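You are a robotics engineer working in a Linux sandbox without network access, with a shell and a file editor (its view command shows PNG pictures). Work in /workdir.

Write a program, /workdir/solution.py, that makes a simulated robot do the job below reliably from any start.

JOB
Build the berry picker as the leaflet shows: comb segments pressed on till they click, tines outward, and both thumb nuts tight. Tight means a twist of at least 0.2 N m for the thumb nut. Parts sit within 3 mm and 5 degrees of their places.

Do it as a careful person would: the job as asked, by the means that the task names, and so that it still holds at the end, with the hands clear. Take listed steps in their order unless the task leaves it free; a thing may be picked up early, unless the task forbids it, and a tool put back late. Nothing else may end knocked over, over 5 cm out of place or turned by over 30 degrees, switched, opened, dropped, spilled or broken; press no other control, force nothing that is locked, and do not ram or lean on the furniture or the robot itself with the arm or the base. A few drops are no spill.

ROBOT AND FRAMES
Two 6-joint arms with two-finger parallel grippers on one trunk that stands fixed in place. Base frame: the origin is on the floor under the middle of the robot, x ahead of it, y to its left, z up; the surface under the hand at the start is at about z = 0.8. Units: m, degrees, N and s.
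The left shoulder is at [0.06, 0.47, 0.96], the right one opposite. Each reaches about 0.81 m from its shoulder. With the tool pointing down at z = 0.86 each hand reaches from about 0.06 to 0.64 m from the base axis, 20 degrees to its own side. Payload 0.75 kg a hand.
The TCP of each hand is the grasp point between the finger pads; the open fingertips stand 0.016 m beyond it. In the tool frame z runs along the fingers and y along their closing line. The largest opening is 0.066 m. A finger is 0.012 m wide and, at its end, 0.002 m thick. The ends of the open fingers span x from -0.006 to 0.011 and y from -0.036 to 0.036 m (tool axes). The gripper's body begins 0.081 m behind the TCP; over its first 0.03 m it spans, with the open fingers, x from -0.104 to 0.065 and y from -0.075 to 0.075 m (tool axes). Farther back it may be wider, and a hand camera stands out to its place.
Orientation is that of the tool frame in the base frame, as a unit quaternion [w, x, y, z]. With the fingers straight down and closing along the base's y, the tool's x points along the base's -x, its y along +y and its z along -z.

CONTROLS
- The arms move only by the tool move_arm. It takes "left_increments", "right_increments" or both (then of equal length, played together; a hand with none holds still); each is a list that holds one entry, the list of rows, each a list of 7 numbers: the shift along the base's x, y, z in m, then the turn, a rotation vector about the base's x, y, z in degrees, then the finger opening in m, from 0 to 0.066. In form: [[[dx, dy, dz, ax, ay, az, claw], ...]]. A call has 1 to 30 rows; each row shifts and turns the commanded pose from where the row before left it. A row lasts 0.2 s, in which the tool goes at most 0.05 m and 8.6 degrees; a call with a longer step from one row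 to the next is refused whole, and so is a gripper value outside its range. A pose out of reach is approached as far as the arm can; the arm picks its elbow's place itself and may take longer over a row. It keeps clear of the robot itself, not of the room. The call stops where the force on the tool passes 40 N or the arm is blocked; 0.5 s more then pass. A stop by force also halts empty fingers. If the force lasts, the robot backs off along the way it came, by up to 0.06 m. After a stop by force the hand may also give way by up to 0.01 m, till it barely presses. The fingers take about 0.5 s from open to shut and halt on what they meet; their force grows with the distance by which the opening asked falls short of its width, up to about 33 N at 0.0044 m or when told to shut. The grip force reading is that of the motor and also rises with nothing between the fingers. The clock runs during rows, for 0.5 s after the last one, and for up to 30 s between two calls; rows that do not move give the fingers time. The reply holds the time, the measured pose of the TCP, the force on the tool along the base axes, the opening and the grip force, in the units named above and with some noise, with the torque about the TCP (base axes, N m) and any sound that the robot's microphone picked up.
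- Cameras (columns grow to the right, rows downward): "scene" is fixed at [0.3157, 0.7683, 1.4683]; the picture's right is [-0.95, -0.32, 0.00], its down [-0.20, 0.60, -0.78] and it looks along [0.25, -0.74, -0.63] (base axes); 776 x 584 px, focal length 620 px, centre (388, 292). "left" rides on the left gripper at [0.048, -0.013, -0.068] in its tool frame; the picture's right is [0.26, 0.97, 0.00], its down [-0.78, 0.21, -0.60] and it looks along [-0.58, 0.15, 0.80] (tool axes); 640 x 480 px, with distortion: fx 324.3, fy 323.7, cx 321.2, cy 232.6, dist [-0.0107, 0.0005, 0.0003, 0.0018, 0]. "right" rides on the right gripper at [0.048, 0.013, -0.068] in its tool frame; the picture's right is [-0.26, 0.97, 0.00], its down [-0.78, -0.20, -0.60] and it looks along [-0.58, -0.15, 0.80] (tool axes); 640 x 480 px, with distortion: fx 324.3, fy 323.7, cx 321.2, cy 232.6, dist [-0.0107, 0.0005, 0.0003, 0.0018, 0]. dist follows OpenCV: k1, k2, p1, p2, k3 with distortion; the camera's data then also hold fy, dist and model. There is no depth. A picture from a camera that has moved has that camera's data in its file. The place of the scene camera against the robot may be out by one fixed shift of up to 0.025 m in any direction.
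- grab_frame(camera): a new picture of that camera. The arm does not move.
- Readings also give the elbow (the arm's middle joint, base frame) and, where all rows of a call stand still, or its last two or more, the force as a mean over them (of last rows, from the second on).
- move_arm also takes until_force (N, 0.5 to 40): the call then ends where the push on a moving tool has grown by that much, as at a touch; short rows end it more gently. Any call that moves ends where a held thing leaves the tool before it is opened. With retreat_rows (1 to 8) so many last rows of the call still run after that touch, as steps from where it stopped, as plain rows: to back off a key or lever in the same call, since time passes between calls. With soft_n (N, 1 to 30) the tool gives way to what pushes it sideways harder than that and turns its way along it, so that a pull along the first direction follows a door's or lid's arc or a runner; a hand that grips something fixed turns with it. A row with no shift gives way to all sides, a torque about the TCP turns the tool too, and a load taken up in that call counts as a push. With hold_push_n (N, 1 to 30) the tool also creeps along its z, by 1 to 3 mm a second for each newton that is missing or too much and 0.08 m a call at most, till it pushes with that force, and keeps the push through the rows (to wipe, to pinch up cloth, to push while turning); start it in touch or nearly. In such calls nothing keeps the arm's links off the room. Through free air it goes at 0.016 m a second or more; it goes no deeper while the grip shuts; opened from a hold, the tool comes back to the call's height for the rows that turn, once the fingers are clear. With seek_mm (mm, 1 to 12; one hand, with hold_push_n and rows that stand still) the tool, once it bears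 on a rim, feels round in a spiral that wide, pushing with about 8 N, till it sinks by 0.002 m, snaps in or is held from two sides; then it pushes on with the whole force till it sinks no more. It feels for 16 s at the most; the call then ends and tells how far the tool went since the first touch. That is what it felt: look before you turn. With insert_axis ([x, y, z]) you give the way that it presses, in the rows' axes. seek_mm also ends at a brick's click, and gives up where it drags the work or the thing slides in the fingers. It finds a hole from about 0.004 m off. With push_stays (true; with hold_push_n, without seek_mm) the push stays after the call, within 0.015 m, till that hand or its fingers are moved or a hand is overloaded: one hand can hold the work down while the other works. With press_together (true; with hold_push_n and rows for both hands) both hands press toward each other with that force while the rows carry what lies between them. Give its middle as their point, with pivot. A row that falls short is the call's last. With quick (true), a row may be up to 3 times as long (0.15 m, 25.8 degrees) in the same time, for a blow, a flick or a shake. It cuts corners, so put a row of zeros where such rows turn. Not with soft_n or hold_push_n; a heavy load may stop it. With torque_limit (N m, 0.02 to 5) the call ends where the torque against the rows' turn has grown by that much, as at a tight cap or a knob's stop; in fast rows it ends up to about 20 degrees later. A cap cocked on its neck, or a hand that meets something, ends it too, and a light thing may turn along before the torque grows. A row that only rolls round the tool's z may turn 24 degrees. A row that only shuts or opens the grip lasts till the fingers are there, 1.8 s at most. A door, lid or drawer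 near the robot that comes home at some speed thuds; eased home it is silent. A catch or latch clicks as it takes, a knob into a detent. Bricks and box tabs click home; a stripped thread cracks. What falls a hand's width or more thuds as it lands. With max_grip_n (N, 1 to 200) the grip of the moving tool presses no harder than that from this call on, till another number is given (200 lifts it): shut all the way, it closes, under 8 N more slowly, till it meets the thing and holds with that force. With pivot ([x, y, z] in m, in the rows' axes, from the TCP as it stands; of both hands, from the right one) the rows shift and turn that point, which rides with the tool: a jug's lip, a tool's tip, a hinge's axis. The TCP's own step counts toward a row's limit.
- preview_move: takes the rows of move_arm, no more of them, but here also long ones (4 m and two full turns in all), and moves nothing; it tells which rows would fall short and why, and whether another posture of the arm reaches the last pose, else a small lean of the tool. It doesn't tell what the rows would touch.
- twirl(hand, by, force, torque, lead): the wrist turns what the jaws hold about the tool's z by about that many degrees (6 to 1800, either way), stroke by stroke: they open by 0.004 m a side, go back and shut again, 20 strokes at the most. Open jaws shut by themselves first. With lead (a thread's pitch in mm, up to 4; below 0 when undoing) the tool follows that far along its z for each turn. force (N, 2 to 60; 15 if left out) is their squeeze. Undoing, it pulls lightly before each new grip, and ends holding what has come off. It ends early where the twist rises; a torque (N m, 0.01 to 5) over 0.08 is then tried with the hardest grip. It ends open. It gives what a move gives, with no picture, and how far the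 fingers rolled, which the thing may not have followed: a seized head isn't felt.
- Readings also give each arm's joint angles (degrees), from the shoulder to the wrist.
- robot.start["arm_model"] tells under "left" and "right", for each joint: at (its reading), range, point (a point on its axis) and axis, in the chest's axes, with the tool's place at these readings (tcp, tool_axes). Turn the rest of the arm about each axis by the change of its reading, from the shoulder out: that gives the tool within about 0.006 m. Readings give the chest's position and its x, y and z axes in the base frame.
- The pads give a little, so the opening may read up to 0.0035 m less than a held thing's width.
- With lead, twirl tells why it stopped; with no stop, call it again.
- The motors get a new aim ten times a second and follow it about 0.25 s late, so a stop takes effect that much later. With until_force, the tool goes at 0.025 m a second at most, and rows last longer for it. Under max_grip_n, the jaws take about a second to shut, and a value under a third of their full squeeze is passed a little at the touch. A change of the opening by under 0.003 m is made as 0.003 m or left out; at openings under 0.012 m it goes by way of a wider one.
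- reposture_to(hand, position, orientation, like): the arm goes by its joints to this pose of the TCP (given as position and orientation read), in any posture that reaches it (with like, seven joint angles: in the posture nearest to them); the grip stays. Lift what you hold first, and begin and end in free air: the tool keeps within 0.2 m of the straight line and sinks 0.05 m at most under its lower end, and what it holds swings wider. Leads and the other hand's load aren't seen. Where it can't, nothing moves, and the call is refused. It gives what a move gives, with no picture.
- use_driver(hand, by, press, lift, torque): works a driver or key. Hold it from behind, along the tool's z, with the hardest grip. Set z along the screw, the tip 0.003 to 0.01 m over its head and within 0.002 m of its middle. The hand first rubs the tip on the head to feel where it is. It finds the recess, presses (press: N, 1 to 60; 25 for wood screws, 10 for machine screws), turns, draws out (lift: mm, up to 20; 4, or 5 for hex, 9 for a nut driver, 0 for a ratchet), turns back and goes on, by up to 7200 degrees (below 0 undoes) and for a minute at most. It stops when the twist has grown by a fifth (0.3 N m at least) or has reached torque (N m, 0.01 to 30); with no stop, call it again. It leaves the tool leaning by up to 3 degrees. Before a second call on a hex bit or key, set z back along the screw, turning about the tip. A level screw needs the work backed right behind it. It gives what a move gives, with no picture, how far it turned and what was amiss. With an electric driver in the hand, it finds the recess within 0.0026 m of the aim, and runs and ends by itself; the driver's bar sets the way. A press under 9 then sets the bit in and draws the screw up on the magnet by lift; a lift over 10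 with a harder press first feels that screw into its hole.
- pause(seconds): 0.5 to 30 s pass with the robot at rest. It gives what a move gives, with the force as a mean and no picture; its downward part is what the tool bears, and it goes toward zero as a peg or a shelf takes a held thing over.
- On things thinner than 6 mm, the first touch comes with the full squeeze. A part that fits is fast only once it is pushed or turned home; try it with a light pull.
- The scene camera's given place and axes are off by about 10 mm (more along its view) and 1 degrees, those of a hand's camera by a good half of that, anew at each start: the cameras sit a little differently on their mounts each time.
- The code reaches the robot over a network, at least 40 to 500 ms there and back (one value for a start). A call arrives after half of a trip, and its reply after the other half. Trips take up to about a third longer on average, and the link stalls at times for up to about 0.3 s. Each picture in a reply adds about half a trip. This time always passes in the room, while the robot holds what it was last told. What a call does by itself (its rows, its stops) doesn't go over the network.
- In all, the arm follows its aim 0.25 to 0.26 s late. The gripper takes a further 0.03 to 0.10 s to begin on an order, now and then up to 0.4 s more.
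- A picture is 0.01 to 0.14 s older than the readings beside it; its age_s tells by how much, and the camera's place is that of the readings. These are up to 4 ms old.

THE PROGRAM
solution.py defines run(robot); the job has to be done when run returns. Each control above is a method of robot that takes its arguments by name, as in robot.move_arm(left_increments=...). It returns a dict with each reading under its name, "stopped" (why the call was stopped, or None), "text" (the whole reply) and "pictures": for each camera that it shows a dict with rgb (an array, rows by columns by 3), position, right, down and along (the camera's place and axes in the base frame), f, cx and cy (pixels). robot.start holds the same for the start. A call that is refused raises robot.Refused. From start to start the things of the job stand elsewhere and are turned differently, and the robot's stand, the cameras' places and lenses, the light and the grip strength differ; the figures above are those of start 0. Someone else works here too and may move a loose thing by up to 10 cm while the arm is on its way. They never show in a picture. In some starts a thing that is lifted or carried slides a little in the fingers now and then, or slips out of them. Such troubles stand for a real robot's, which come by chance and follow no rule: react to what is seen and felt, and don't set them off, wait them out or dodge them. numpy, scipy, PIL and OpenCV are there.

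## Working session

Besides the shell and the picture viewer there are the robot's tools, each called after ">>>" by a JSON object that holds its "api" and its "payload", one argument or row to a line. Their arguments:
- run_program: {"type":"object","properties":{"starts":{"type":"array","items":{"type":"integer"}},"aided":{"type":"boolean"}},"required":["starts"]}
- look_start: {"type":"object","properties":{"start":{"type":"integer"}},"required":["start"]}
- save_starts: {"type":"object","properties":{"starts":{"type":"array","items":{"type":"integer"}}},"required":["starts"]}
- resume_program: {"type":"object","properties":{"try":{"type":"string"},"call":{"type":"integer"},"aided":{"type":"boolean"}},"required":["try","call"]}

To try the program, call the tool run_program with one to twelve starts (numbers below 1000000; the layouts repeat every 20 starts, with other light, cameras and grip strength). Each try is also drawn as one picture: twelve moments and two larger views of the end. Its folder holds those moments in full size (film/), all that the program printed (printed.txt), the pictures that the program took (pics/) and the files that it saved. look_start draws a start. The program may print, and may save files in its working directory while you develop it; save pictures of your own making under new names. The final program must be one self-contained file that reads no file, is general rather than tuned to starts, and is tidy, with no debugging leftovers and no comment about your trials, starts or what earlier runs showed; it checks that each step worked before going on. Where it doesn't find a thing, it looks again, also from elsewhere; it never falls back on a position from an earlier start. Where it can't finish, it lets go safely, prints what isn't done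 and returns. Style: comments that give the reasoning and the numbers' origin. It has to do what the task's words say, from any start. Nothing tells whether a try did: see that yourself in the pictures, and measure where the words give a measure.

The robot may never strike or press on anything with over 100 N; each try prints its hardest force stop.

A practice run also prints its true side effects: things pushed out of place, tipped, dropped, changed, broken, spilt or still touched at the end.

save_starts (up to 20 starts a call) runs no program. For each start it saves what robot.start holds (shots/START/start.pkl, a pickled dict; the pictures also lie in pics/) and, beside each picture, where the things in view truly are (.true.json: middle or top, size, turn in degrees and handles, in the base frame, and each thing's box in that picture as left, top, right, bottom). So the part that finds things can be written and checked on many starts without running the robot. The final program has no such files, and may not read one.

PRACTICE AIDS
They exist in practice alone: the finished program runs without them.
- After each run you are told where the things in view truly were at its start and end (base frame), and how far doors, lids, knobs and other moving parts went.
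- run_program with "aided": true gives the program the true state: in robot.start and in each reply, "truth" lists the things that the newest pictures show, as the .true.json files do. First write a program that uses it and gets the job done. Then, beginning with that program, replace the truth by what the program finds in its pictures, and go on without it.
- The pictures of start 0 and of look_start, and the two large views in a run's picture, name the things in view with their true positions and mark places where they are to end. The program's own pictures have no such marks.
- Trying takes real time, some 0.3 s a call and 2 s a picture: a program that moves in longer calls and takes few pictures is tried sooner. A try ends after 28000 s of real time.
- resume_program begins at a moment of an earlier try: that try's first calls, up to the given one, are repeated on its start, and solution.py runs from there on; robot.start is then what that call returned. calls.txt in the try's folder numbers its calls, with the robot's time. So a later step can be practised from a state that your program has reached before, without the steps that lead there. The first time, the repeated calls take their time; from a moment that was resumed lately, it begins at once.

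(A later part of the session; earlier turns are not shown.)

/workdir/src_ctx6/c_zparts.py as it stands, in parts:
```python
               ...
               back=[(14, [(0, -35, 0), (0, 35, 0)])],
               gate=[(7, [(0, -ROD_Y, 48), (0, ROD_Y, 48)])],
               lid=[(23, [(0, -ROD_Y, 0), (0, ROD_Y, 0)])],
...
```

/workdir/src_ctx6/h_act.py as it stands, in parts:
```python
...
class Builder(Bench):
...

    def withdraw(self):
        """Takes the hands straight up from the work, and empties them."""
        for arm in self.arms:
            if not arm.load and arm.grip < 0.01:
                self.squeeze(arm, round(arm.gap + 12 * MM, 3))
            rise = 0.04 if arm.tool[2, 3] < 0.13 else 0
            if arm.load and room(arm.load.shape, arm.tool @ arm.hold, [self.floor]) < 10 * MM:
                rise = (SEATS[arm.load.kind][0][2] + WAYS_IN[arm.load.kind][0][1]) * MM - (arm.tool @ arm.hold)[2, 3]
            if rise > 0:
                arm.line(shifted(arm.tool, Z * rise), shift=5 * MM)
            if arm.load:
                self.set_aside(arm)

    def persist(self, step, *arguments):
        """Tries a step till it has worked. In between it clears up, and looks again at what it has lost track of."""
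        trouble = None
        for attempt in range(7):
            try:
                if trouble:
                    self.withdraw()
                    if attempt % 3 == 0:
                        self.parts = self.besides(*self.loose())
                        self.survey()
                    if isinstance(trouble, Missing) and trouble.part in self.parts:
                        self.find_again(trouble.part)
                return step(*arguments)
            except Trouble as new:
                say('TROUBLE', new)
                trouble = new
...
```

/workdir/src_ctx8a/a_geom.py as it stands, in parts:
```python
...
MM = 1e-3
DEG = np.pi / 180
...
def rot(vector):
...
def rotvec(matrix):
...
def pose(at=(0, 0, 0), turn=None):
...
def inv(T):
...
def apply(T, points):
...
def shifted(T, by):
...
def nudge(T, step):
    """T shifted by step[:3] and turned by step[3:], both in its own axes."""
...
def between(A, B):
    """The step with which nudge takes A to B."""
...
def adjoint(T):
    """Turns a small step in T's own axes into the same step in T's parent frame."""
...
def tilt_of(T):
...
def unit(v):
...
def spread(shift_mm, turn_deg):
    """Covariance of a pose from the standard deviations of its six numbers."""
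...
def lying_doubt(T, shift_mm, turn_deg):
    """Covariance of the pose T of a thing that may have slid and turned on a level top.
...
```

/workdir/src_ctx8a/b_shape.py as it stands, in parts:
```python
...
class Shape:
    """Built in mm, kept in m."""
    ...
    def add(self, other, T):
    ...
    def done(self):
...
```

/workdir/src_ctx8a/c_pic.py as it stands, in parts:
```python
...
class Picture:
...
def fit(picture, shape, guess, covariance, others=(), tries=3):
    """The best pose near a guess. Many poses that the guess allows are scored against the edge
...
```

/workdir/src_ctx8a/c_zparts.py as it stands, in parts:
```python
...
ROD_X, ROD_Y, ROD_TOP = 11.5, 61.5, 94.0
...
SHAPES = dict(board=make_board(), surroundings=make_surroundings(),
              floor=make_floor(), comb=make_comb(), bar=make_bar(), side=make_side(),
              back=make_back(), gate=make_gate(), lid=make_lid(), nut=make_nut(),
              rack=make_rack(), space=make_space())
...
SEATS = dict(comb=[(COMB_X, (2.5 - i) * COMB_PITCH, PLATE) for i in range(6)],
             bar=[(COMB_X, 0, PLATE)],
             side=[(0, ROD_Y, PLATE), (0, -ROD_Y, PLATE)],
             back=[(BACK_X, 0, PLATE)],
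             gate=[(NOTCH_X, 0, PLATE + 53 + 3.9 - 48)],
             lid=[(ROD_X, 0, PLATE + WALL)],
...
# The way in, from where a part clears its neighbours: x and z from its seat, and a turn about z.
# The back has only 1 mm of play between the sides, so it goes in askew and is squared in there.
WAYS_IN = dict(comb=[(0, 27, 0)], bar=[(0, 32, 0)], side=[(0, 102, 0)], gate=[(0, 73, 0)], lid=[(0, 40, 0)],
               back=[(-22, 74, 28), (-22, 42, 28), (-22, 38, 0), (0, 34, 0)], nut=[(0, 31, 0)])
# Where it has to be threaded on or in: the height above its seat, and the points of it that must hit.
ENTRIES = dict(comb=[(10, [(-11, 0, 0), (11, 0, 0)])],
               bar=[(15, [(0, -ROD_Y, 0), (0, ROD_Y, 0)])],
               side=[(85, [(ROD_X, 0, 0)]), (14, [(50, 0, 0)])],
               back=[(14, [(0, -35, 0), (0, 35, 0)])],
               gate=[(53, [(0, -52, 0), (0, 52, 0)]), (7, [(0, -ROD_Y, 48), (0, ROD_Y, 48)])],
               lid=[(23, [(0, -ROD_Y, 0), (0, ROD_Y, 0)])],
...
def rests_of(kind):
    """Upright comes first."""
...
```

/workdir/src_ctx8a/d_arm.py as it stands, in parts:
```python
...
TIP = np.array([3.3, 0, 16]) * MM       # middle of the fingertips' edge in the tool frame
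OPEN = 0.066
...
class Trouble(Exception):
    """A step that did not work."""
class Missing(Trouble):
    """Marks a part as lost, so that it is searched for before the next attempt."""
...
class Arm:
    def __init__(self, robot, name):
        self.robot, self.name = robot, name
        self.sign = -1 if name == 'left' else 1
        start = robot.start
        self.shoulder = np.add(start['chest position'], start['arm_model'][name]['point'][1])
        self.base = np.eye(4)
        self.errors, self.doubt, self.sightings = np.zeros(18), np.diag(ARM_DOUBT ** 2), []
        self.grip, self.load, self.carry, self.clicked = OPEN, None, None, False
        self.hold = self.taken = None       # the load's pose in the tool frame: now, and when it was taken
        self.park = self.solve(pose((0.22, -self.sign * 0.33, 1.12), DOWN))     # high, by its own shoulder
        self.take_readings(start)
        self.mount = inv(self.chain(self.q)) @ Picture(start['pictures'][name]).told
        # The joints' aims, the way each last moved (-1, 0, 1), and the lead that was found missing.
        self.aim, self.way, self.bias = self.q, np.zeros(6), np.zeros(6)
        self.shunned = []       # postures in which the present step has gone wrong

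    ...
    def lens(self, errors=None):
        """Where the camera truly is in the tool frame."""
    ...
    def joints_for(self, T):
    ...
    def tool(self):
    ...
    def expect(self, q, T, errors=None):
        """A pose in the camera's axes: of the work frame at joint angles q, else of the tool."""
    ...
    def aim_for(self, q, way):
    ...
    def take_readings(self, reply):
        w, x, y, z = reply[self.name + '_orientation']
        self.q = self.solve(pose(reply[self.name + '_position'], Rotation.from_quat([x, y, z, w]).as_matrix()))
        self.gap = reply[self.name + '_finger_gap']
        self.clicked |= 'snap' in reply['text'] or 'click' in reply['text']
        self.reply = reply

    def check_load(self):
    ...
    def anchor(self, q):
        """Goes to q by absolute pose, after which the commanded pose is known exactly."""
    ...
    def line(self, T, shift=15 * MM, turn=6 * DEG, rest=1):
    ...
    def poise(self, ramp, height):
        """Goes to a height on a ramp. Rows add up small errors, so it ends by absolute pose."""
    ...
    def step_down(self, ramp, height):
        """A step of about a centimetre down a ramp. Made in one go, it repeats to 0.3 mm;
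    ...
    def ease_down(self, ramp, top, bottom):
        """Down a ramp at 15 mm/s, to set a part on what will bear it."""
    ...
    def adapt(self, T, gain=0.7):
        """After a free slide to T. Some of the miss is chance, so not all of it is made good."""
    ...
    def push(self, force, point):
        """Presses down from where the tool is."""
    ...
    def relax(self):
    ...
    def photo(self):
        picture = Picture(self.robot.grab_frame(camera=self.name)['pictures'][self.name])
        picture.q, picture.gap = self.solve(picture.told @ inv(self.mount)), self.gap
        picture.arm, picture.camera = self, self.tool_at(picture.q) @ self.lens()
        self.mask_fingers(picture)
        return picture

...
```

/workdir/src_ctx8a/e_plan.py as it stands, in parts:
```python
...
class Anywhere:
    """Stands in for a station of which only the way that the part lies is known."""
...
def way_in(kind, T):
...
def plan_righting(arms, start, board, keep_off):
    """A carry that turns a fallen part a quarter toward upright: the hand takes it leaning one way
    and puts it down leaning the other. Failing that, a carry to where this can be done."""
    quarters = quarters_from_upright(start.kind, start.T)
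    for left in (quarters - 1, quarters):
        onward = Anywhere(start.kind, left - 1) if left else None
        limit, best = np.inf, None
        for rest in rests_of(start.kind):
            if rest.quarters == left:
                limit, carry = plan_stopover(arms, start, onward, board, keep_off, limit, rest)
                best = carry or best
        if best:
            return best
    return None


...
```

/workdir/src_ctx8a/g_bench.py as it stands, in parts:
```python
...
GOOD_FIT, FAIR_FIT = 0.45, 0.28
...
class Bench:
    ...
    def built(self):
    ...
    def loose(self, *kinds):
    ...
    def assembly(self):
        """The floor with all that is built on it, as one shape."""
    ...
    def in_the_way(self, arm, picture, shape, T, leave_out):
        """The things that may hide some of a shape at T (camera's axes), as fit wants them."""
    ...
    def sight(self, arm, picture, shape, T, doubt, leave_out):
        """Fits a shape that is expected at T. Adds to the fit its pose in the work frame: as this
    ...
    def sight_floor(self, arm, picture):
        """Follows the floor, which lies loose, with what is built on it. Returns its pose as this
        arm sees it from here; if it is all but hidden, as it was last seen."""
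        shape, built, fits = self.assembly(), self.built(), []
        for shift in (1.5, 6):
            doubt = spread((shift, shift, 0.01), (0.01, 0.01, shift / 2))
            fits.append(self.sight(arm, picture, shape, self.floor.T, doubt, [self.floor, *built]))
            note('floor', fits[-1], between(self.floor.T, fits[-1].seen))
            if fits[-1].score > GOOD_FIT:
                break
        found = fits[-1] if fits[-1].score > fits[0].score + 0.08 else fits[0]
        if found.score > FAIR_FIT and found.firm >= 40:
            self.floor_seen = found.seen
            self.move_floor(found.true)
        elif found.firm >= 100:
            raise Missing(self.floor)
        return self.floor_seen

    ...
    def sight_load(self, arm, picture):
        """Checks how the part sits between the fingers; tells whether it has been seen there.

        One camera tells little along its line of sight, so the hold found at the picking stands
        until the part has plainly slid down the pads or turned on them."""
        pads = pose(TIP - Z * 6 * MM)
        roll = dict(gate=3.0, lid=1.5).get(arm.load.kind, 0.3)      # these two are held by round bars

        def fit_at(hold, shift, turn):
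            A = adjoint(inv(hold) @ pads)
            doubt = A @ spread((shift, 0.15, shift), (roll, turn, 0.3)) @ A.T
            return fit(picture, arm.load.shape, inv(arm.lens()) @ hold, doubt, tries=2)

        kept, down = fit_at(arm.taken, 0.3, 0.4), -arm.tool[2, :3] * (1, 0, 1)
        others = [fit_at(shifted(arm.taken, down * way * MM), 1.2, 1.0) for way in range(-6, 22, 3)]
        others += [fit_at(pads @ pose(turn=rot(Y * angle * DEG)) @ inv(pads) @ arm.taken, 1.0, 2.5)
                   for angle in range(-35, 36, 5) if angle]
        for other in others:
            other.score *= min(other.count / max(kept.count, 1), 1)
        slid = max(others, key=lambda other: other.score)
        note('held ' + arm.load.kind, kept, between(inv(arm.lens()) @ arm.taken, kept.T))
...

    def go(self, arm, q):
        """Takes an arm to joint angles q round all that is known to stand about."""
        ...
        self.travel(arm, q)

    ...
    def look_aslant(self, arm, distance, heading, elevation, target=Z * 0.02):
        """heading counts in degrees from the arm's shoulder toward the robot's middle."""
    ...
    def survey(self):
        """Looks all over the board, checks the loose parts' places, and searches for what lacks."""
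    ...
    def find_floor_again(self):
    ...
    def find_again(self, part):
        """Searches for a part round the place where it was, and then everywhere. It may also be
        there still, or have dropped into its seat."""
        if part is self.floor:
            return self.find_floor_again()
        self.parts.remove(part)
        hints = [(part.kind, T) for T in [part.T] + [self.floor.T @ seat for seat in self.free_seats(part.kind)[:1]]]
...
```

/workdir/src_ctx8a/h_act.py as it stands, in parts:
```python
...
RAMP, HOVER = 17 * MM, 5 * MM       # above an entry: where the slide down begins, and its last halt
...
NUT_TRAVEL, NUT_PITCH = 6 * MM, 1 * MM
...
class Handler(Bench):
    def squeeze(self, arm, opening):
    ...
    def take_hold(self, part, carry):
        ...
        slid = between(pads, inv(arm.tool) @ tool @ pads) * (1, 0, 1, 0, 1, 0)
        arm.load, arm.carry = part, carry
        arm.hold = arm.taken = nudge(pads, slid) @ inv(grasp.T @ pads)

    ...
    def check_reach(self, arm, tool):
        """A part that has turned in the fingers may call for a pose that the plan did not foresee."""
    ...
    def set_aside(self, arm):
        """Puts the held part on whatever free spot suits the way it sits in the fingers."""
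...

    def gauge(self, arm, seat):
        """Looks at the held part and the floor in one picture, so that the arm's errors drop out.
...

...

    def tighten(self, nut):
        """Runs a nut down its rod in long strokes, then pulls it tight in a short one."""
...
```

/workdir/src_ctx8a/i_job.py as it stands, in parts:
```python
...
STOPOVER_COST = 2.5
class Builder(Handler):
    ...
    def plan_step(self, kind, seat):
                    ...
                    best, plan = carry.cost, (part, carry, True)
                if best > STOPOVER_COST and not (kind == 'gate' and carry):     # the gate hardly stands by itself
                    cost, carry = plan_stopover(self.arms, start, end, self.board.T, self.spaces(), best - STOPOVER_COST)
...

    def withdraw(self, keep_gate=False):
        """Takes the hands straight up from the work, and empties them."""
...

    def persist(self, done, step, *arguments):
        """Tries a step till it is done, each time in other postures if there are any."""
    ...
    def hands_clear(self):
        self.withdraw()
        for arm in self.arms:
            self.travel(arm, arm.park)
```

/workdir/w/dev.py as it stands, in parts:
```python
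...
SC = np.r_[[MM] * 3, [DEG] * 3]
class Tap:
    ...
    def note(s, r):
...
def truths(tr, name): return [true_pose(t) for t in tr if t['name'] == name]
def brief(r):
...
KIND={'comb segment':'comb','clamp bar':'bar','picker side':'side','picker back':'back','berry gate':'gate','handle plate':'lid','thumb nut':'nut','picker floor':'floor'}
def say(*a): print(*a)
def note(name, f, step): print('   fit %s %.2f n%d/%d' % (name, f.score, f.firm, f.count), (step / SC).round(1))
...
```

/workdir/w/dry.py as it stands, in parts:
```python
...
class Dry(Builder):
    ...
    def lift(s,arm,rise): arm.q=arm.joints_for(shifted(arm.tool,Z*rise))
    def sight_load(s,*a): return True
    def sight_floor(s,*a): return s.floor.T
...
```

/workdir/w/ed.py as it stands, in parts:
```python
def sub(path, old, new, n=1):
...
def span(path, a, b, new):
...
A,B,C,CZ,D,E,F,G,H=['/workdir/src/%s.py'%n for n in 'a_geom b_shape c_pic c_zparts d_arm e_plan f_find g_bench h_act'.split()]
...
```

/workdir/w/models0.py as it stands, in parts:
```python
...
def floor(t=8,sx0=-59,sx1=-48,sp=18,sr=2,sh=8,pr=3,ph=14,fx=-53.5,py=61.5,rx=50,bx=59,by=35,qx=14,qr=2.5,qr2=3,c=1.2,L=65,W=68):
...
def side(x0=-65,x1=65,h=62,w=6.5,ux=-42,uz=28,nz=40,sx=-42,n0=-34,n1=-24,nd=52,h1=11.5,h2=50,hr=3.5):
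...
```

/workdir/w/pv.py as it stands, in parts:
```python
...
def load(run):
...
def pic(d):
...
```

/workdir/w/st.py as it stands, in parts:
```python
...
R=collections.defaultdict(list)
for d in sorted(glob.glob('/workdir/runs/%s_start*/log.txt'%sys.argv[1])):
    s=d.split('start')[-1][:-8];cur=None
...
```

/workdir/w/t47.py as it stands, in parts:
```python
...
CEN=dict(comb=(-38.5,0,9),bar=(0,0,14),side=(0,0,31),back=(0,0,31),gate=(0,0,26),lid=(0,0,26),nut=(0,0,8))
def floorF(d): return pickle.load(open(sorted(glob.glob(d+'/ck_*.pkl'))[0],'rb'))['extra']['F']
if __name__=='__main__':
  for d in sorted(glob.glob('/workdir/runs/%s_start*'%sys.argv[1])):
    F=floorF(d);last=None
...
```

```bash
cd /workdir/w; cat > t58.py <<'E'
# pictures with SLID or with a hold error: log scores and truth
from t47 import *
import re
for d in sorted(glob.glob('/workdir/runs/%s'%sys.argv[1])):
    F=floorF(d);D=load(d.split('/')[-1]);L={};i=None
    for l in open(d+'/log.txt'):
        m=re.match(r'\s+\[pic (\d+)',l)
        if m: i=int(m[1])
        if 'fit held' in l: L[i]=l.split()[3]
        if 'SLID' in l: L[i]+=' S'+l.split()[2]+' '+re.sub(r'\s+',' ',l[l.index('['):].strip())
    n=0
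    for i,x in enumerate(D[:-1]):
        y=D[i+1]
        if not x['hold']: n=0;continue
        if not y['hold']: continue
        k,h=y['hold'];T=x['tool']@h;c=apply(T,np.array(CEN[k])*MM)
        tt=[(np.linalg.norm(apply(inv(F),t['centre'])-c),j) for j,t in enumerate(x['truth']) if KIND.get(t['name'])==k]
        if not tt: continue
        t=x['truth'][min(tt)[1]];ct=apply(inv(F),t['centre'])
        if 'S' in L.get(i,'') or np.linalg.norm(ct-c)>3.5*MM or abs(t['tilt']-tilt_of(T)/DEG)>3:
            n+=1
            if n<3: print(d[-2:],i,k,'z%.0f'%(ct[2]/MM),','.join('%.0f'%v for v in (ct-c)/MM),'%d/%.0f'%(t['tilt'],tilt_of(T)/DEG),L.get(i))
E
python t58.py '031_start*' | grep -v gate; cat t52.py
```

```text
61 63 comb z46 0,-1,-2 0/2 0.47 S0.67 [ 0. 0.7 0.5 2.1 -0. -0. ]
64 138 nut z35 -0,-1,2 1/1 0.30 S0.46 [-0.2 1.3 -1.9 0.4 -0. -0. ]
65 28 comb z37 0,-1,0 0/3 0.53 S0.80 [-0.1 -0.8 0.6 -3.1 0.1 0.2]
65 30 comb z30 -0,0,1 4/1 0.53
67 75 bar z42 -1,-2,-1 1/1 0.44 S0.93 [-0.2 -1.4 -2. -2.6 -0. -0.1]
67 83 side z135 -1,-0,-1 3/2 0.29 S0.63 [-1.2 0. -5. -0.1 2.2 0. ]
67 112 back z109 -1,1,-3 4/1 0.44
67 113 back z56 -1,-1,-0 4/9 0.41 S0.66 [-0.2 -6.4 -2.1 -8.6 0.2 -0.4]
73 49 comb z43 1,-0,1 3/3 0.37 S0.56 [ 0. -0.1 -2.5 -2.4 -0.1 0.1]
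74 35 comb z37 1,2,1 0/8 0.31 S0.65 [ 0.1 -0.4 -0.4 -7.4 -0.1 -0.4]
74 36 comb z44 1,1,2 7/1 0.46
75 37 comb z41 0,-0,1 2/1 0.33 S0.55 [ 0.1 0.5 -3.8 -0.6 -0. -0.1]
75 52 comb z34 -1,0,3 0/1 0.37 S0.56 [ 0.1 -0.1 -3. 0.4 -0.2 -0.2]
75 93 side z139 0,0,1 2/1 0.37 S0.65 [ 0.6 -0. -4.1 0.1 0.3 0.1]
75 103 side z147 1,0,4 2/1 0.50
75 104 side z129 1,0,3 1/0 0.56
79 61 comb z33 -0,1,2 3/0 0.43 S0.59 [ 0.3 -0.2 -2.7 0.4 -0.1 0. ]
79 72 comb z33 1,1,2 1/2 0.34 S0.64 [-0.3 -1.4 -3.7 -2. 0.1 0.3]
# held-part check offline
from pv import *
import glob,time
from t47 import floorF,CEN
LOOSE_ROLL=dict(gate=3.0,lid=1.5)
def check(p,kind,taken,lens,tool):
    shape=SHAPES[kind];pads=pose(TIP-Z*6*MM);roll=LOOSE_ROLL.get(kind,0.3)
    def fit_at(hold,shift,pivot):
        A=adjoint(inv(hold)@pads)
        return fit(p,shape,inv(lens)@hold,A@spread((shift,.15,shift),(roll,pivot,.3))@A.T,tries=2)
    kept=fit_at(taken,.3,.4)
    down=-tool[2,:3]*(1,0,1)
    others=[fit_at(shifted(taken,down*s*MM),1.2,1.0) for s in range(-3,22,3)]
    others+=[fit_at(pads@pose(turn=rot(Y*a*DEG))@inv(pads)@taken,1.0,2.5) for a in range(-35,36,5) if a]
    best=max(others,key=lambda f:f.score*min(f.count/kept.count if kept.count else 1,1))
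    return kept,best,between(pads,lens@best.T@inv(taken)@pads)
if __name__=='__main__':
  for s in sys.argv[1].split(','):
    d='/workdir/runs/028_start'+s;F=floorF(d);n=0
    for i,x in enumerate(load(d.split('/')[-1])):
        if not x['hold']: n=0;continue
        n+=1
        if n>5: continue
        k,h=x['hold'];T=x['tool']@h;c=apply(T,np.array(CEN[k])*MM)
        tt=[(np.linalg.norm(apply(inv(F),t['centre'])-c),j) for j,t in enumerate(x['truth']) if KIND.get(t['name'])==k]
        ct=apply(inv(F),x['truth'][min(tt)[1]]['centre']) if tt and min(tt)[0]<.05 else c*np.nan
        t0=time.time();kept,best,st=check(pic(x),k,h,x['lens'],x['tool'])
        e=lambda f:np.linalg.norm(apply(x['tool']@x['lens']@f.T,np.array(CEN[k])*MM)-ct)/MM
        print(s,i,n,k,'kept %.2f %d best %.2f %d err %.1f %.1f'%(kept.score,kept.count,best.score,best.count,e(kept),e(best)),(st/SC).round(1),'%.1fs'%(time.time()-t0),flush=True)
```

```bash
cd /workdir/w; cat > t59.py <<'E'
from t47 import *
pads=pose(TIP-Z*6*MM)
for s,i in [(61,63),(64,138),(65,28),(67,75),(67,83),(67,112),(67,113),(73,49),(74,35),(74,38),(75,37),(75,52),(75,93),(75,102),(75,103),(79,61),(79,72)]:
    d='/workdir/runs/031_start%d'%s;F=floorF(d)
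    with open(d+'/pics.pkl','rb') as f:
        for _ in range(i+1): x=pickle.load(f)
    k,h=x['hold'];p=pic(x);lens=x['lens'];tool=x['tool']
    c=apply(tool@h,np.array(CEN[k])*MM)
    t=min([t for t in x['truth'] if KIND.get(t['name'])==k],key=lambda t:np.linalg.norm(apply(inv(F),t['centre'])-c));ct=apply(inv(F),t['centre'])
    def fit_at(hold,shift,pivot):
        A=adjoint(inv(hold)@pads)
        return fit(p,SHAPES[k],inv(lens)@hold,A@spread((shift,.15,shift),(.3,pivot,.3))@A.T,tries=2)
    kept=fit_at(h,.3,.4);down=-tool[2,:3]*(1,0,1)
    sc=lambda f:f.score*min(f.count/max(kept.count,1),1)
    a=max([fit_at(shifted(h,down*w*MM),1.2,.4) for w in range(-6,22,3)],key=sc)
    b=max([fit_at(pads@pose(turn=rot(Y*a*DEG))@inv(pads)@h,1.0,2.5) for a in range(-45,46,5) if a],key=sc)
    show=lambda f:'%.2f %s %.0f'%(sc(f),','.join('%.1f'%v for v in (ct-apply(tool@lens@f.T,np.array(CEN[k])*MM))/MM),tilt_of(tool@lens@f.T)/DEG)
    print(s,i,k,'tilt',t['tilt'],'| kept',show(kept),'| slid',show(a),'| turned',show(b),flush=True)
E
python t59.py
```

```text
61 63 comb tilt 0 | kept 0.49 0.2,-0.4,-1.3 1 | slid 0.54 0.2,-0.1,-2.8 1 | turned 0.70 0.2,-0.5,-1.8 2
64 138 nut tilt 1 | kept 0.30 -0.6,-0.5,0.4 1 | slid 0.45 -0.5,-1.3,2.1 1 | turned 0.42 -0.5,-1.1,1.6 1
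65 28 comb tilt 0 | kept 0.53 0.4,-1.3,0.7 0 | slid 0.76 0.4,-1.0,2.7 1 | turned 0.80 0.3,-1.3,0.0 3
67 75 bar tilt 1 | kept 0.93 -0.7,-2.5,-1.1 0 | slid 0.94 -0.6,-2.3,-0.8 0 | turned 0.95 -0.7,-2.0,-0.9 1
67 83 side tilt 3 | kept 0.30 -1.9,-0.6,-5.6 1 | slid 0.56 -0.9,-0.5,-1.7 2 | turned 0.61 -0.9,-0.5,-1.8 2
67 112 back tilt 4 | kept 0.44 -0.7,1.2,-2.3 1 | slid 0.46 0.0,0.1,-0.1 1 | turned 0.52 -0.1,0.2,0.1 6
67 113 back tilt 4 | kept 0.46 -0.9,1.5,-1.8 1 | slid 0.60 -0.8,1.0,0.8 1 | turned 0.64 -0.8,-1.1,-0.5 9
73 49 comb tilt 3 | kept 0.35 0.6,0.2,-1.7 1 | slid 0.48 0.7,-0.5,0.8 1 | turned 0.54 0.6,-0.4,0.7 3
74 35 comb tilt 0 | kept 0.31 0.5,2.9,1.0 1 | slid 0.44 0.5,0.6,0.4 1 | turned 0.65 0.5,1.8,1.5 8
74 38 comb tilt 38 | kept 0.37 0.2,3.1,4.8 0 | slid 0.41 0.1,1.5,-1.8 0 | turned 0.45 0.2,-0.1,0.5 37
75 37 comb tilt 2 | kept 0.36 -0.0,0.8,-1.3 0 | slid 0.55 0.1,-0.1,0.7 1 | turned 0.55 0.1,-0.0,0.7 1
75 52 comb tilt 0 | kept 0.48 -0.3,-0.5,1.4 1 | slid 0.57 -0.4,0.1,2.5 1 | turned 0.57 -0.4,0.1,2.7 2
75 93 side tilt 2 | kept 0.32 0.3,-0.3,-2.8 1 | slid 0.61 -0.1,0.1,1.4 1 | turned 0.61 -0.3,0.1,0.9 1
75 102 side tilt 0 | kept 0.39 1.1,-0.3,3.2 2 | slid 0.49 0.9,-0.4,0.7 2 | turned 0.47 1.0,-0.4,1.1 2
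75 103 side tilt 2 | kept 0.48 0.6,0.3,3.5 1 | slid 0.58 0.7,-0.0,1.8 1 | turned 0.57 0.4,0.0,2.0 1
79 61 comb tilt 3 | kept 0.48 -0.3,0.3,0.8 0 | slid 0.58 -0.4,1.0,1.8 0 | turned 0.58 -0.4,1.0,1.7 1
79 72 comb tilt 1 | kept 0.39 0.2,0.4,-0.5 1 | slid 0.58 0.7,1.4,2.3 1 | turned 0.66 0.5,1.0,1.1 2
```

```bash
cd /workdir/w; cat t51.py | head -20; cat ed.py; cat > t60.py <<'E'
from t47 import *
seat=pose(np.array(SEATS['gate'][0])*MM)
for s,lo,hi in [(69,121,135),(61,153,160),(61,141,142),(73,116,117),(72,122,123),(60,132,134)]:
    d='/workdir/runs/031_start%d'%s
    with open(d+'/pics.pkl','rb') as f:
      for i in range(hi):
        try: x=pickle.load(f)
        except EOFError: break
        if i<lo or x['hold']: continue
        p=pic(x);A=Shape();A.add(SHAPES['floor'],np.eye(4))
        for k,T,st in x['parts']:
            if st is not None and k!='gate': A.add(SHAPES[k],st)
        A.done()
        Fl=fit(p,A,inv(p.cam)@x['parts'][0][1],spread(1.5,.6),[(SHAPES['gate'],inv(p.cam)@x['parts'][0][1]@seat)])
        Fs=truths(x['truth'],'picker floor');G=[t for t in x['truth'] if t['name']=='berry gate']
        if not Fs or not G or Fl.score<.3: continue
        J=adjoint(pose(Z*48*MM))
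        g=fit(p,SHAPES['gate'],Fl.T@seat,J@spread((.7,2.5,.3),(.2,1,.6))@J.T,[(A,Fl.T)])
        print(s,i,'eye',(inv(Fl.T)[:3,3]/MM).round(),'floor %.2f gate %.2f n%d'%(Fl.score,g.score,g.count),(between(Fl.T@seat,g.T)/SC).round(1),'sd y %.2f'%(g.info[1,1]**-.5/MM),'true',(apply(inv(Fs[0]),G[0]['centre'])/MM).round(1))
E
python t60.py
```

```text
from pv import *
import time,glob,cProfile,pstats
def setup(run,ck,idx):
    b=restore(Builder,None,f'{run}/ck_{ck}.pkl');D=load(run);P=[]
    for i in idx:
        p=pic(D[i]);p.arm=b.arms[p.arm=='right'];p.camera=p.arm.tool_at(p.q)@p.arm.lens();P.append(p)
    return b,P
if __name__=='__main__':
  ck=min(int(f.split('ck_')[1][:-4]) for f in glob.glob('/workdir/runs/028_start47/ck_*'))
  
  for run,ck,idx,kind,mid,half in [('028_start47',ck,range(18),'bar',(0,0),(.3,.52)),('028_start41',241,(69,70,71),'comb',(-.16,.12),(.22,.22)),('028_start44',294,(82,83,84),'bar',(-.05,-.14),(.22,.22)),('028_start44',311,(87,88,89),'bar',(-.05,-.14),(.22,.22))]:
    b,P=setup(run,ck,idx);b.parts=[p for p in b.parts if p not in b.loose(kind)];t0=time.time()
    b.discover(P,mid,half);print(time.time()-t0)
  
def sub(path, old, new, n=1):
    s=open(path).read()
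    assert s.count(old)>=1, (path, old)
    open(path,'w').write(s.replace(old,new) if n==0 else s.replace(old,new,n))
def span(path, a, b, new):
    s=open(path).read(); i=s.index(a); j=s.index(b,i) if b else len(s)
    open(path,'w').write(s[:i]+new+s[j:])
A,B,C,CZ,D,E,F,G,H=['/workdir/src/%s.py'%n for n in 'a_geom b_shape c_pic c_zparts d_arm e_plan f_find g_bench h_act'.split()]
I='/workdir/src/i_job.py'
69 121 eye [-22.  45. 182.] floor 0.46 gate 0.61 n115 [ 2.3 -0.5  0.2 -0.  -1.4 -0.3] sd y 0.54 true [-29.   -1.5  45. ]
69 122 eye [  8.  39. 358.] floor 0.41 gate 0.56 n150 [-0.3 -0.9 -0.1  0.   0.3  0. ] sd y 0.40 true [-29.   -1.5  45. ]
69 123 eye [-59.   8. 345.] floor 0.48 gate 0.16 n137 [ 1.4 -0.9 -0.   0.  -1.8 -0.1] sd y 0.42 true [-29.   -1.5  45. ]
69 124 eye [  9. -49. 323.] floor 0.47 gate 0.46 n152 [ 0.6 -3.   0.  -0.  -0.5 -0.2] sd y 0.31 true [-29.   -1.5  45. ]
69 125 eye [-154. -208.  140.] floor 0.52 gate 0.00 n0 [0. 0. 0. 0. 0. 0.] sd y inf true [-29.   -1.5  45. ]
69 126 eye [-319. -138.  139.] floor 0.45 gate 0.67 n59 [ 0.5 -1.4  0.   0.  -0.2 -0.3] sd y 0.35 true [-29.   -1.5  45. ]
69 128 eye [-108.  132.  322.] floor 0.45 gate 0.66 n80 [ 1.9  1.5  0.   0.  -0.8 -0.4] sd y 0.51 true [-29.   -1.5  45. ]
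69 132 eye [-137.  -73.  343.] floor 0.37 gate 0.49 n52 [ 1.3 -1.7  0.  -0.  -0.8 -0.4] sd y 0.33 true [-29.   -1.5  45. ]
61 153 eye [ -14. -187.  345.] floor 0.53 gate 0.58 n55 [-0.8  1.5 -0.  -0.   0.9 -0.4] sd y 1.06 true [-30.   -1.5  45. ]
61 154 eye [ -65. -225.  342.] floor 0.60 gate 0.00 n3 [0. 0. 0. 0. 0. 0.] sd y inf true [-30.   -1.5  45. ]
61 156 eye [ -57. -337.  175.] floor 0.49 gate 0.39 n101 [ 0.6 -0.7 -0.   0.  -0.3 -0.5] sd y 1.36 true [-30.   -1.5  45. ]
61 157 eye [-145. -177.  173.] floor 0.67 gate 0.00 n0 [0. 0. 0. 0. 0. 0.] sd y inf true [-30.   -1.5  45. ]
61 158 eye [-47.  15. 219.] floor 0.59 gate 0.44 n20 [-0.3 -0.4 -0.   0.  -0.  -0.4] sd y 0.34 true [-30.   -1.5  45. ]
73 116 eye [-19.  23. 171.] floor 0.41 gate 0.64 n102 [-0.6  2.6  0.  -0.   1.2  0.4] sd y 0.37 true [-28.9   3.   45. ]
72 122 eye [-23.  37. 172.] floor 0.47 gate 0.83 n119 [ 0.8  0.1  0.2  0.  -1.  -0.1] sd y 0.43 true [-30.1  -1.   45. ]
60 133 eye [-12.  15. 176.] floor 0.53 gate 0.69 n89 [ 0.5  0.9 -0.1  0.   0.6  0.1] sd y 4.99 true [-29.   -0.5  45. ]/workdir/w/t60.py:19: RuntimeWarning: divide by zero encountered in scalar power
  print(s,i,'eye',(inv(Fl.T)[:3,3]/MM).round(),'floor %.2f gate %.2f n%d'%(Fl.score,g.score,g.count),(between(Fl.T@seat,g.T)/SC).round(1),'sd y %.2f'%(g.info[1,1]**-.5/MM),'true',(apply(inv(Fs[0]),G[0]['centre'])/MM).round(1))
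```

```bash
cd /workdir/w; cat > e60.py <<'E'
from ed import *
# --- parts
sub(CZ,'''# The back has only 1 mm of play between the sides, so it goes in askew and is squared in there.
WAYS_IN = dict(comb=[(0, 27, 0)], bar=[(0, 32, 0)], side=[(0, 102, 0)], gate=[(0, 73, 0)], lid=[(0, 40, 0)],
               back=[(-22, 74, 28), (-22, 42, 28), (-22, 38, 0), (0, 34, 0)], nut=[(0, 31, 0)])''',
'''# The back and the gate have little play between the sides, so they go in askew and are squared in there.
WAYS_IN = dict(comb=[(0, 27, 0)], bar=[(0, 32, 0)], side=[(0, 102, 0)], lid=[(0, 40, 0)], nut=[(0, 31, 0)],
               back=[(-22, 74, 28), (-22, 42, 28), (-22, 38, 0), (0, 34, 0)],
               gate=[(0, 73, 26), (0, 34, 26), (0, 29, 0)])''')
sub(CZ,"gate=[(53, [(0, -52, 0), (0, 52, 0)]), (7, [(0, -ROD_Y, 48), (0, ROD_Y, 48)])],","gate=[(7, [(0, -ROD_Y, 48), (0, ROD_Y, 48)])],")
# --- arm
sub(D,"self.grip, self.load, self.carry, self.clicked = OPEN, None, None, False\n","self.grip, self.load, self.carry = OPEN, None, None\n        self.pressed = self.clicked = False     # whether the load has met the picker, and clicked\n")
sub(D,'''        self.clicked |= 'snap' in reply['text'] or 'click' in reply['text']
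        self.reply = reply
''','''        self.reply = self.listen(reply)

    def listen(self, reply):
        self.clicked |= 'snap' in reply['text'] or 'click' in reply['text']
        return reply
''')
sub(D,"picture = Picture(self.robot.grab_frame(camera=self.name)['pictures'][self.name])","picture = Picture(self.listen(self.robot.grab_frame(camera=self.name))['pictures'][self.name])")
# --- plan
sub(E,'''        onward = Anywhere(start.kind, left - 1) if left else None
        limit, best = np.inf, None
        for rest in rests_of(start.kind):
            if rest.quarters == left:''','''        onward = Anywhere(start.kind, left - 1) if left else None
        limit, best = np.inf, None
        for rest in rests_of(start.kind):
            if rest.quarters == left and (not onward or onward.rests):''')
# --- bench
sub(G,'''        if found.score > FAIR_FIT and found.firm >= 40:''','''        # A wide search that comes back to the same place vouches for a poor score.
        agreed = np.linalg.norm(fits[0].T[:3, 3] - fits[-1].T[:3, 3]) < 1 * MM
        if found.score > FAIR_FIT - 0.05 * agreed and found.firm >= 40:''')
span(G,"        roll = dict(gate=3.0, lid=1.5)","    def go(self, arm, q):",'''        roll = 3.0 if arm.load.kind in ('gate', 'lid') else 0.3      # these two are held by round bars
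        # The small parts are too light to turn on the pads by themselves.
        handicap = 0.03 if arm.load.kind in ('comb', 'nut') and not arm.pressed else 0.001

        def fit_at(hold, shift, turn):
            A = adjoint(inv(hold) @ pads)
            doubt = A @ spread((shift, 0.15, shift), (roll, turn, 0.3)) @ A.T
            return fit(picture, arm.load.shape, inv(arm.lens()) @ hold, doubt, tries=2)

        kept, down = fit_at(arm.taken, 0.3, 0.4), -arm.tool[2, :3] * (1, 0, 1)
        others = [fit_at(shifted(arm.taken, down * way * MM), 1.2, 0.5) for way in range(-6, 22, 3)]
        others += [fit_at(pads @ pose(turn=rot(Y * angle * DEG)) @ inv(pads) @ arm.taken, 1.0, 2.5)
                   for angle in range(-45, 46, 5) if angle and handicap * abs(angle) < 0.4]
        for other in others:
            other.score *= min(other.count / max(kept.count, 1), 1)
            other.score -= handicap * abs(rotvec(arm.lens() @ other.T @ inv(arm.taken))[1]) / DEG
        slid = max(others, key=lambda other: other.score)
        note('held ' + arm.load.kind, kept, between(inv(arm.lens()) @ arm.taken, kept.T))
        if slid.score > max(kept.score + 0.1, 0.4):
            note('     SLID', slid, between(inv(arm.lens()) @ arm.taken, slid.T))
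            arm.hold = arm.taken = arm.lens() @ slid.T
        elif kept.score > FAIR_FIT:
            arm.hold = arm.lens() @ kept.T
        return max(kept.score, slid.score) > FAIR_FIT

''')
# --- handler
sub(H,"        arm.load, arm.carry = part, carry\n","        arm.load, arm.carry, arm.pressed = part, carry, False\n")
span(H,"    def gauge(self, arm, seat):","    def tighten(self, nut):",'''    def gauge(self, arm, seat, sure=False):
        """Looks at the held part and the floor in one picture, so that the arm's errors drop out.
        Returns the tool's pose that brings the part to its seat. Down among its like a part may not
        stand out, so it has to be seen only if sure is set."""
        picture = arm.photo()
        if not self.sight_load(arm, picture) and sure:
            raise Trouble('the %s is not to be seen in the fingers' % arm.load.kind)
        return self.sight_floor(arm, picture) @ seat @ inv(arm.hold)

    def holds_fast(self, arm):
        """Tries a comb with a light pull. One that is on its studs takes the floor along, and is set down again."""
        low = arm.tool
        arm.relax()
        arm.line(shifted(low, Z * 18 * MM), shift=6 * MM, rest=2)
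        picture, shape, A = arm.photo(), self.assembly(), adjoint(arm.carry.seat)
        stays, follows = (self.sight(arm, picture, shape, T, doubt, [self.floor, *self.built()]).score for T, doubt in (
            (self.floor.T, lying_doubt(self.floor.T, 3, 1.5)),
            (arm.tool @ inv(low) @ self.floor.T, A @ spread(2, (1.5, 5, 1.5)) @ A.T)))
        say('   TUG stays %.2f follows %.2f' % (stays, follows))
        if follows > max(stays, FAIR_FIT):
            arm.line(low, shift=4 * MM, rest=2)
            return True
        return False

    def press_home(self, arm, seat, seated):
        """Takes a part that is threaded on all the way down; tells whether it has got there."""
        kind, point = arm.load.kind, apply(arm.hold, arm.carry.grasp.point)
        if kind == 'comb':
            for _ in range(2):
                for force in range(12, 33, 4):      # a push fit takes up to 25 N
                    if not arm.clicked:
                        arm.push(force, point)
                        say('   push', force, (arm.tool[:3, 3] - seated[:3, 3]) / MM, arm.reply[arm.name + '_wrist_force'], brief(arm.reply))
                if not (arm.clicked or self.holds_fast(arm)):
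                    raise Trouble('the comb does not click')
            return True
        above = arm.tool[2, 3] - seated[2, 3]
        if kind != 'nut':
            arm.ease_down(arm.ramp(shifted(seated, Z * above), TIP), 0, -above - 4 * MM)
        say('   seat', (arm.tool[:3, 3] - seated[:3, 3]) / MM, arm.reply[arm.name + '_wrist_force'], brief(arm.reply))
        if kind != 'gate':
            arm.push(5, point)
        off = apply(arm.tool - self.gauge(arm, seat), point)
        say('   SEATED', kind, off / MM)
        return off[2] < 3.5 * MM + NUT_TRAVEL * (kind == 'nut')

    def thread(self, arm, seat, seated, stage):
        """Brings the held part's holes over their pegs and a few mm down onto them, at its last
        stage all the way. seated is the tool's pose for the seat; its latest figure is returned."""
        kind = arm.load.kind
        entry, points = (np.array(figures) * MM for figures in ENTRIES[kind][stage])
        # Combs stand 1 mm apart, so each comes down aslant from its free side.
        neighbours = [p.seat[:2, 3] for p in self.built() if p.kind == kind == 'comb']
        drift = self.floor.T[:2, :2] @ unit(seat[:2, 3] - np.mean(neighbours, 0)) / 4 if neighbours else (0, 0)

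        def ramp():
            middle = apply(arm.hold, points.mean(0))
            return arm.ramp(shifted(seated, Z * entry + offset), middle, drift, 0 if stage else 0.03 * DEG)

        def miss(height):
            return apply(arm.tool @ arm.hold, points) - apply(ramp()(height) @ arm.hold, points)

        # A comb that has missed is soon askew in the fingers, and is better taken anew.
        for attempt in range(3 if kind == 'comb' else 6):
            # After two misses the aim spirals outward; the pegs' tips guide a hole from 1.5 mm off.
            offset = rot(Z * 2.4 * attempt) @ X * 0.7 * MM * np.sqrt(max(attempt - 1, 0))
            for loop in range(4):
                self.check_reach(arm, seated)
                arm.poise(ramp(), RAMP)
                arm.step_down(ramp(), HOVER)
                arm.adapt(ramp()(HOVER))
                say('   hover', miss(HOVER).mean(0) / MM, rotvec(arm.tool @ inv(ramp()(HOVER))) / DEG)
                if loop and miss(HOVER)[:, 2].mean() > 8 * MM:
                    raise Trouble('the %s is held up on its way in' % kind)
                seated = self.gauge(arm, seat)
                off = miss(HOVER)
                say('   miss', (off / MM).round(1).tolist())
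                if np.linalg.norm(off[:, :2], axis=1).max() < 1.3 * MM and -2.5 * MM < off[:, 2].min() < 8 * MM:
                    break
            arm.step_down(ramp(), 0)
            arm.ease_down(ramp(), 0, -6 * MM)
            arm.pressed = True
            for force in (6, 9) if kind == 'comb' else (3,):     # a comb's holes are a close fit
                if miss(0)[:, 2].mean() > -3.5 * MM:
                    arm.push(force, apply(arm.hold, points.mean(0)))
            say('   ENTRY', kind, attempt, 'loops', loop + 1, 'sunk', (-miss(0) / MM).round(1).tolist(), arm.reply[arm.name + '_wrist_force'], brief(arm.reply))
            # On the pegs' tips a part sinks by about 1 mm; once it is on them, by 4 mm or more.
            *aside, height = miss(0).mean(0)
            is_on = height < -2.5 * MM
            if kind == 'comb':
                is_on = arm.clicked or (is_on and np.hypot(*aside) < 2.5 * MM) or self.holds_fast(arm)
            elif is_on:
                # The hand also sinks when the part turns in the fingers, which only a picture tells.
                seated = self.gauge(arm, seat)
                say('   CHECK', (-miss(0) / MM).round(1).tolist())
                is_on = miss(0)[:, 2].max() < -1.8 * MM and miss(0)[:, 2].mean() < -3 * MM
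            if is_on and (stage + 1 < len(ENTRIES[kind]) or self.press_home(arm, seat, seated)):
                return seated
        raise Trouble('the %s does not go on' % kind)

    def build_in(self, arm):
        """Brings the held part to its seat and presses it home."""
        kind, seat = arm.load.kind, arm.carry.seat
        place = pose(seat[:3, 3])
        twin, arm.clicked = inv(place) @ seat, False
        self.check_reach(arm, self.floor.T @ seat @ inv(arm.hold))
        self.go(arm, arm.joints_for(way_in(kind, self.floor.T @ place)[0] @ twin @ inv(arm.hold)))
        seated = self.gauge(arm, seat, sure=True)
        if len(WAYS_IN[kind]) > 1:
            self.check_reach(arm, seated)
            way = np.array(way_in(kind, seated @ arm.hold @ inv(twin))) @ twin @ inv(arm.hold)
            arm.anchor(arm.aim_for(arm.joints_for(way[0]), np.zeros(6)))
            for T in way:
                arm.line(T, shift=6 * MM, turn=4 * DEG, rest=2)
                say('   way in', between(T, arm.tool) / SC, arm.reply[arm.name + '_wrist_force'])
        for stage in range(len(ENTRIES[kind])):
            seated = self.thread(arm, seat, seated, stage)
        if kind != 'gate':
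            arm.relax()

    def inspect(self, arm, part):
        """Checks that a part which the hand has let go of sits within 3 mm and 5 degrees of its seat."""
        # From between the fingers the gate is seen edge on, so it is looked at from the front.
        picture = part.kind == 'gate' and self.look_aslant(arm, 0.16, 45, 62, apply(part.T, Z * 0.04)) or arm.photo()
        guess = arm.expect(picture.q, self.sight_floor(arm, picture) @ part.seat)
        if part.kind == 'comb':     # its click has told
            return
        others = self.in_the_way(arm, picture, part.shape, guess, [part])
        play = spread((0.7, 2.0 if part.kind == 'gate' else 0.7, 0.7), 0.7)
        home, off = (fit(picture, part.shape, guess, doubt, others) for doubt in (play, spread((1.5, 1.5, 5), 3)))
        way = between(guess, off.T)
        say('   INSPECT', part.kind, '%.2f %.2f n%d' % (home.score, off.score, home.count), between(guess, home.T) / SC, way / SC)
        far = np.linalg.norm(apply(off.T - guess, part.shape.middle)) > 3 * MM or np.linalg.norm(way[3:]) > 5 * DEG
        if max(home.score, off.score) < FAIR_FIT or (far and off.score > home.score + 0.2):
            part.seat, part.T = None, nudge(part.T, way)
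            raise Missing(part, 'does not sit in its place')
        if part.kind == 'gate' and abs(between(guess, home.T)[1]) > 2.5 * MM:
            part.seat, part.T = None, nudge(part.T, between(guess, home.T))
            raise Trouble('the gate hangs off the middle')

''')
# --- job
sub(I,"if best > STOPOVER_COST and not (kind == 'gate' and carry):     # the gate hardly stands by itself","if best > STOPOVER_COST and not (kind == 'gate' and carry):     # the gate stands on a narrow edge")
span(I,"    def withdraw(self","    def persist(self",'''    def withdraw(self):
        """Takes the hands straight up from the work."""
        for arm in self.arms:
            if not arm.load and arm.grip < 0.01:
                self.squeeze(arm, arm.gap + 12 * MM)
            self.lift(arm, min(0.04, 0.15 - arm.tool[2, 3]))

    def empty_hands(self):
        for arm in self.arms:
            if arm.load:
                self.set_aside(arm)

    def recover(self, attempt):
        """Clears up after a mishap and finds what is lost; every third time it takes stock anew.
        If merely the floor has moved, the held part stays in the hand."""
        self.withdraw()
        keep = attempt == 1 and self.floor.lost
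        if self.floor.lost:
            self.find_floor_again()
        if not keep:
            self.empty_hands()
        for part in [p for p in self.parts if p.lost]:
            self.find_again(part)
        if attempt % 3 == 0:
            self.parts = [p for p in self.parts if p not in self.loose()]
            self.survey()

''')
sub(I,"        self.withdraw()\n        for arm in self.arms:\n            self.travel","        self.withdraw()\n        self.empty_hands()\n        for arm in self.arms:\n            self.travel")
sub(G,'''        if part is self.floor:
            return self.find_floor_again()
''','')
E
python e60.py; cd ..; grep -n "'text'" -r w/dev.py | head -3; python - <<'E'
import pickle,glob
print(glob.glob('/workdir/runs/031_start69/*')[:40])
E
grep -B3 -A22 "found gate 0.57" runs/031_start69/log.txt | grep "cand" | head -5; cat w/dry.py
```

```text
27:    return ' | '.join(l for l in r['text'].split('\n') if not any(k in l for k in ('_position', '_orientation', '_moment', 'joint angles', '_elbow', 'chest ', 'joints allow', '_gripper_force', '_finger_gap', '_wrist_force', '_mean force')))
['/workdir/runs/031_start69/log.txt', '/workdir/runs/031_start69/film', '/workdir/runs/031_start69/ck_268.pkl', '/workdir/runs/031_start69/ck_96.pkl', '/workdir/runs/031_start69/calls.txt', '/workdir/runs/031_start69/solution.py', '/workdir/runs/031_start69/ck_429.pkl', '/workdir/runs/031_start69/ck_159.pkl', '/workdir/runs/031_start69/ck_237.pkl', '/workdir/runs/031_start69/ck_395.pkl', '/workdir/runs/031_start69/pics.pkl', '/workdir/runs/031_start69/ck_190.pkl', '/workdir/runs/031_start69/ck_131.pkl', '/workdir/runs/031_start69/printed.txt', '/workdir/runs/031_start69/ck_363.pkl', '/workdir/runs/031_start69/ck_70.pkl', '/workdir/runs/031_start69/pics', '/workdir/runs/031_start69/ck_41.pkl',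 '/workdir/runs/031_start69/ck_306.pkl', '/workdir/runs/031_start69/film.png']
         cand gate 0.49 0.24 [-187.  -96.    7.] 123
         cand gate 0.49 0.30 [-188. -305.    3.] 108
         cand gate 0.53 0.30 [-188. -305.    4.] 110
         cand gate 0.53 0.31 [-189. -305.    2.] 110
         cand gate 0.37 0.27 [-190.   -9.    2.] 111
# plan-only dry run over layouts
from eng import *
import eng,sys,time,pickle
class R:
    pass
class Dry(Builder):
    def travel(s,arm,q):
        if plan_way(arm,q,s.besides()) is None: s.log.append('NOWAY')
        arm.q=q
    def take_hold(s,part,c):
        arm=c.arm;tool=c.start@c.grasp.T;arm.grip=arm.gap=OPEN
        s.go(arm,raised(arm,arm.joints_for(tool),tool[2,3]+.055))
        arm.load=part;arm.carry=c;arm.hold=inv(c.grasp.T);arm.gap=c.grasp.width;arm.grip=0;arm.q=arm.joints_for(tool)
        s.log.append('%s%s%.0f'%(part.kind[:3:2],arm.name[0].upper(),c.cost));s.lifts+=1
    def lift(s,arm,rise): arm.q=arm.joints_for(shifted(arm.tool,Z*rise))
    def sight_load(s,*a): return True
    def sight_floor(s,*a): return s.floor.T
    def inspect(s,*a): pass
    def let_go(s,arm): arm.gap=arm.grip=arm.gap+.01;s.lift(arm,.04)
    def drag(s,arm,way):
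        T=shifted(arm.tool,way);s.log.append('[drag %.0f%s]'%(np.linalg.norm(way)/MM,'' if min(arm_room(arm,q,.02,[p for p in s.besides() if p.seat is None and p.kind not in('floor','gate')]) for q in arm.joints_for(glide(arm.tool,T)))>.004 else ' HIT'));arm.q=arm.joints_for(T);return pose(way)
    def put_down(s,arm,T,anyhow=False):
        s.check_reach(arm,T@inv(arm.hold));s.go(arm,arm.joints_for(shifted(T@inv(arm.hold),Z*.03)));arm.load.T=T;arm.load=None;s.log[-1]+='>'
    def build_in(s,arm):
        p=arm.load;seat=arm.carry.seat;place=pose(seat[:3,3]);F=s.floor.T;s.check_reach(arm,F@seat@inv(arm.hold))
        s.go(arm,arm.joints_for(way_in(p.kind,F@place)[0]@inv(place)@seat@inv(arm.hold)))
        arm.q=arm.joints_for(F@seat@inv(arm.hold))
eng.say=lambda *a:None
Arm.photo=lambda s:None
def dry(i):
    r=R();r.start=pickle.load(open(f'/workdir/shots/{i}/start.pkl','rb'));b=Dry(r);F=true_layout(b,i);b.log=[];b.lifts=0
    for a in b.arms: a.base=inv(F);a.q=a.park
    return b
if __name__=='__main__':
  for i in map(int,sys.argv[1].split(',')):
    b=dry(i);t0=time.time()
    for kind in SEATS:
        for seat in b.free_seats(kind):
            try: b.fill_seat(kind,seat)
            except Trouble as e:
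                b.log.append('!!%s!!'%e)
                for a in b.arms: a.load=None
    for n in b.built():
        if n.kind=='nut':
            p=plan_strokes(b.arms,b.floor.T@pose(np.r_[n.seat[:2,3],.0815]),b.besides(n));b.log.append('%s%d/%.0f'%(p[0].name[0],p[1].lean,(p[2]-p[3])/DEG) if p else 'NOTURN')
    print(i,b.lifts,' '.join(b.log),round(time.time()-t0),flush=True)
```

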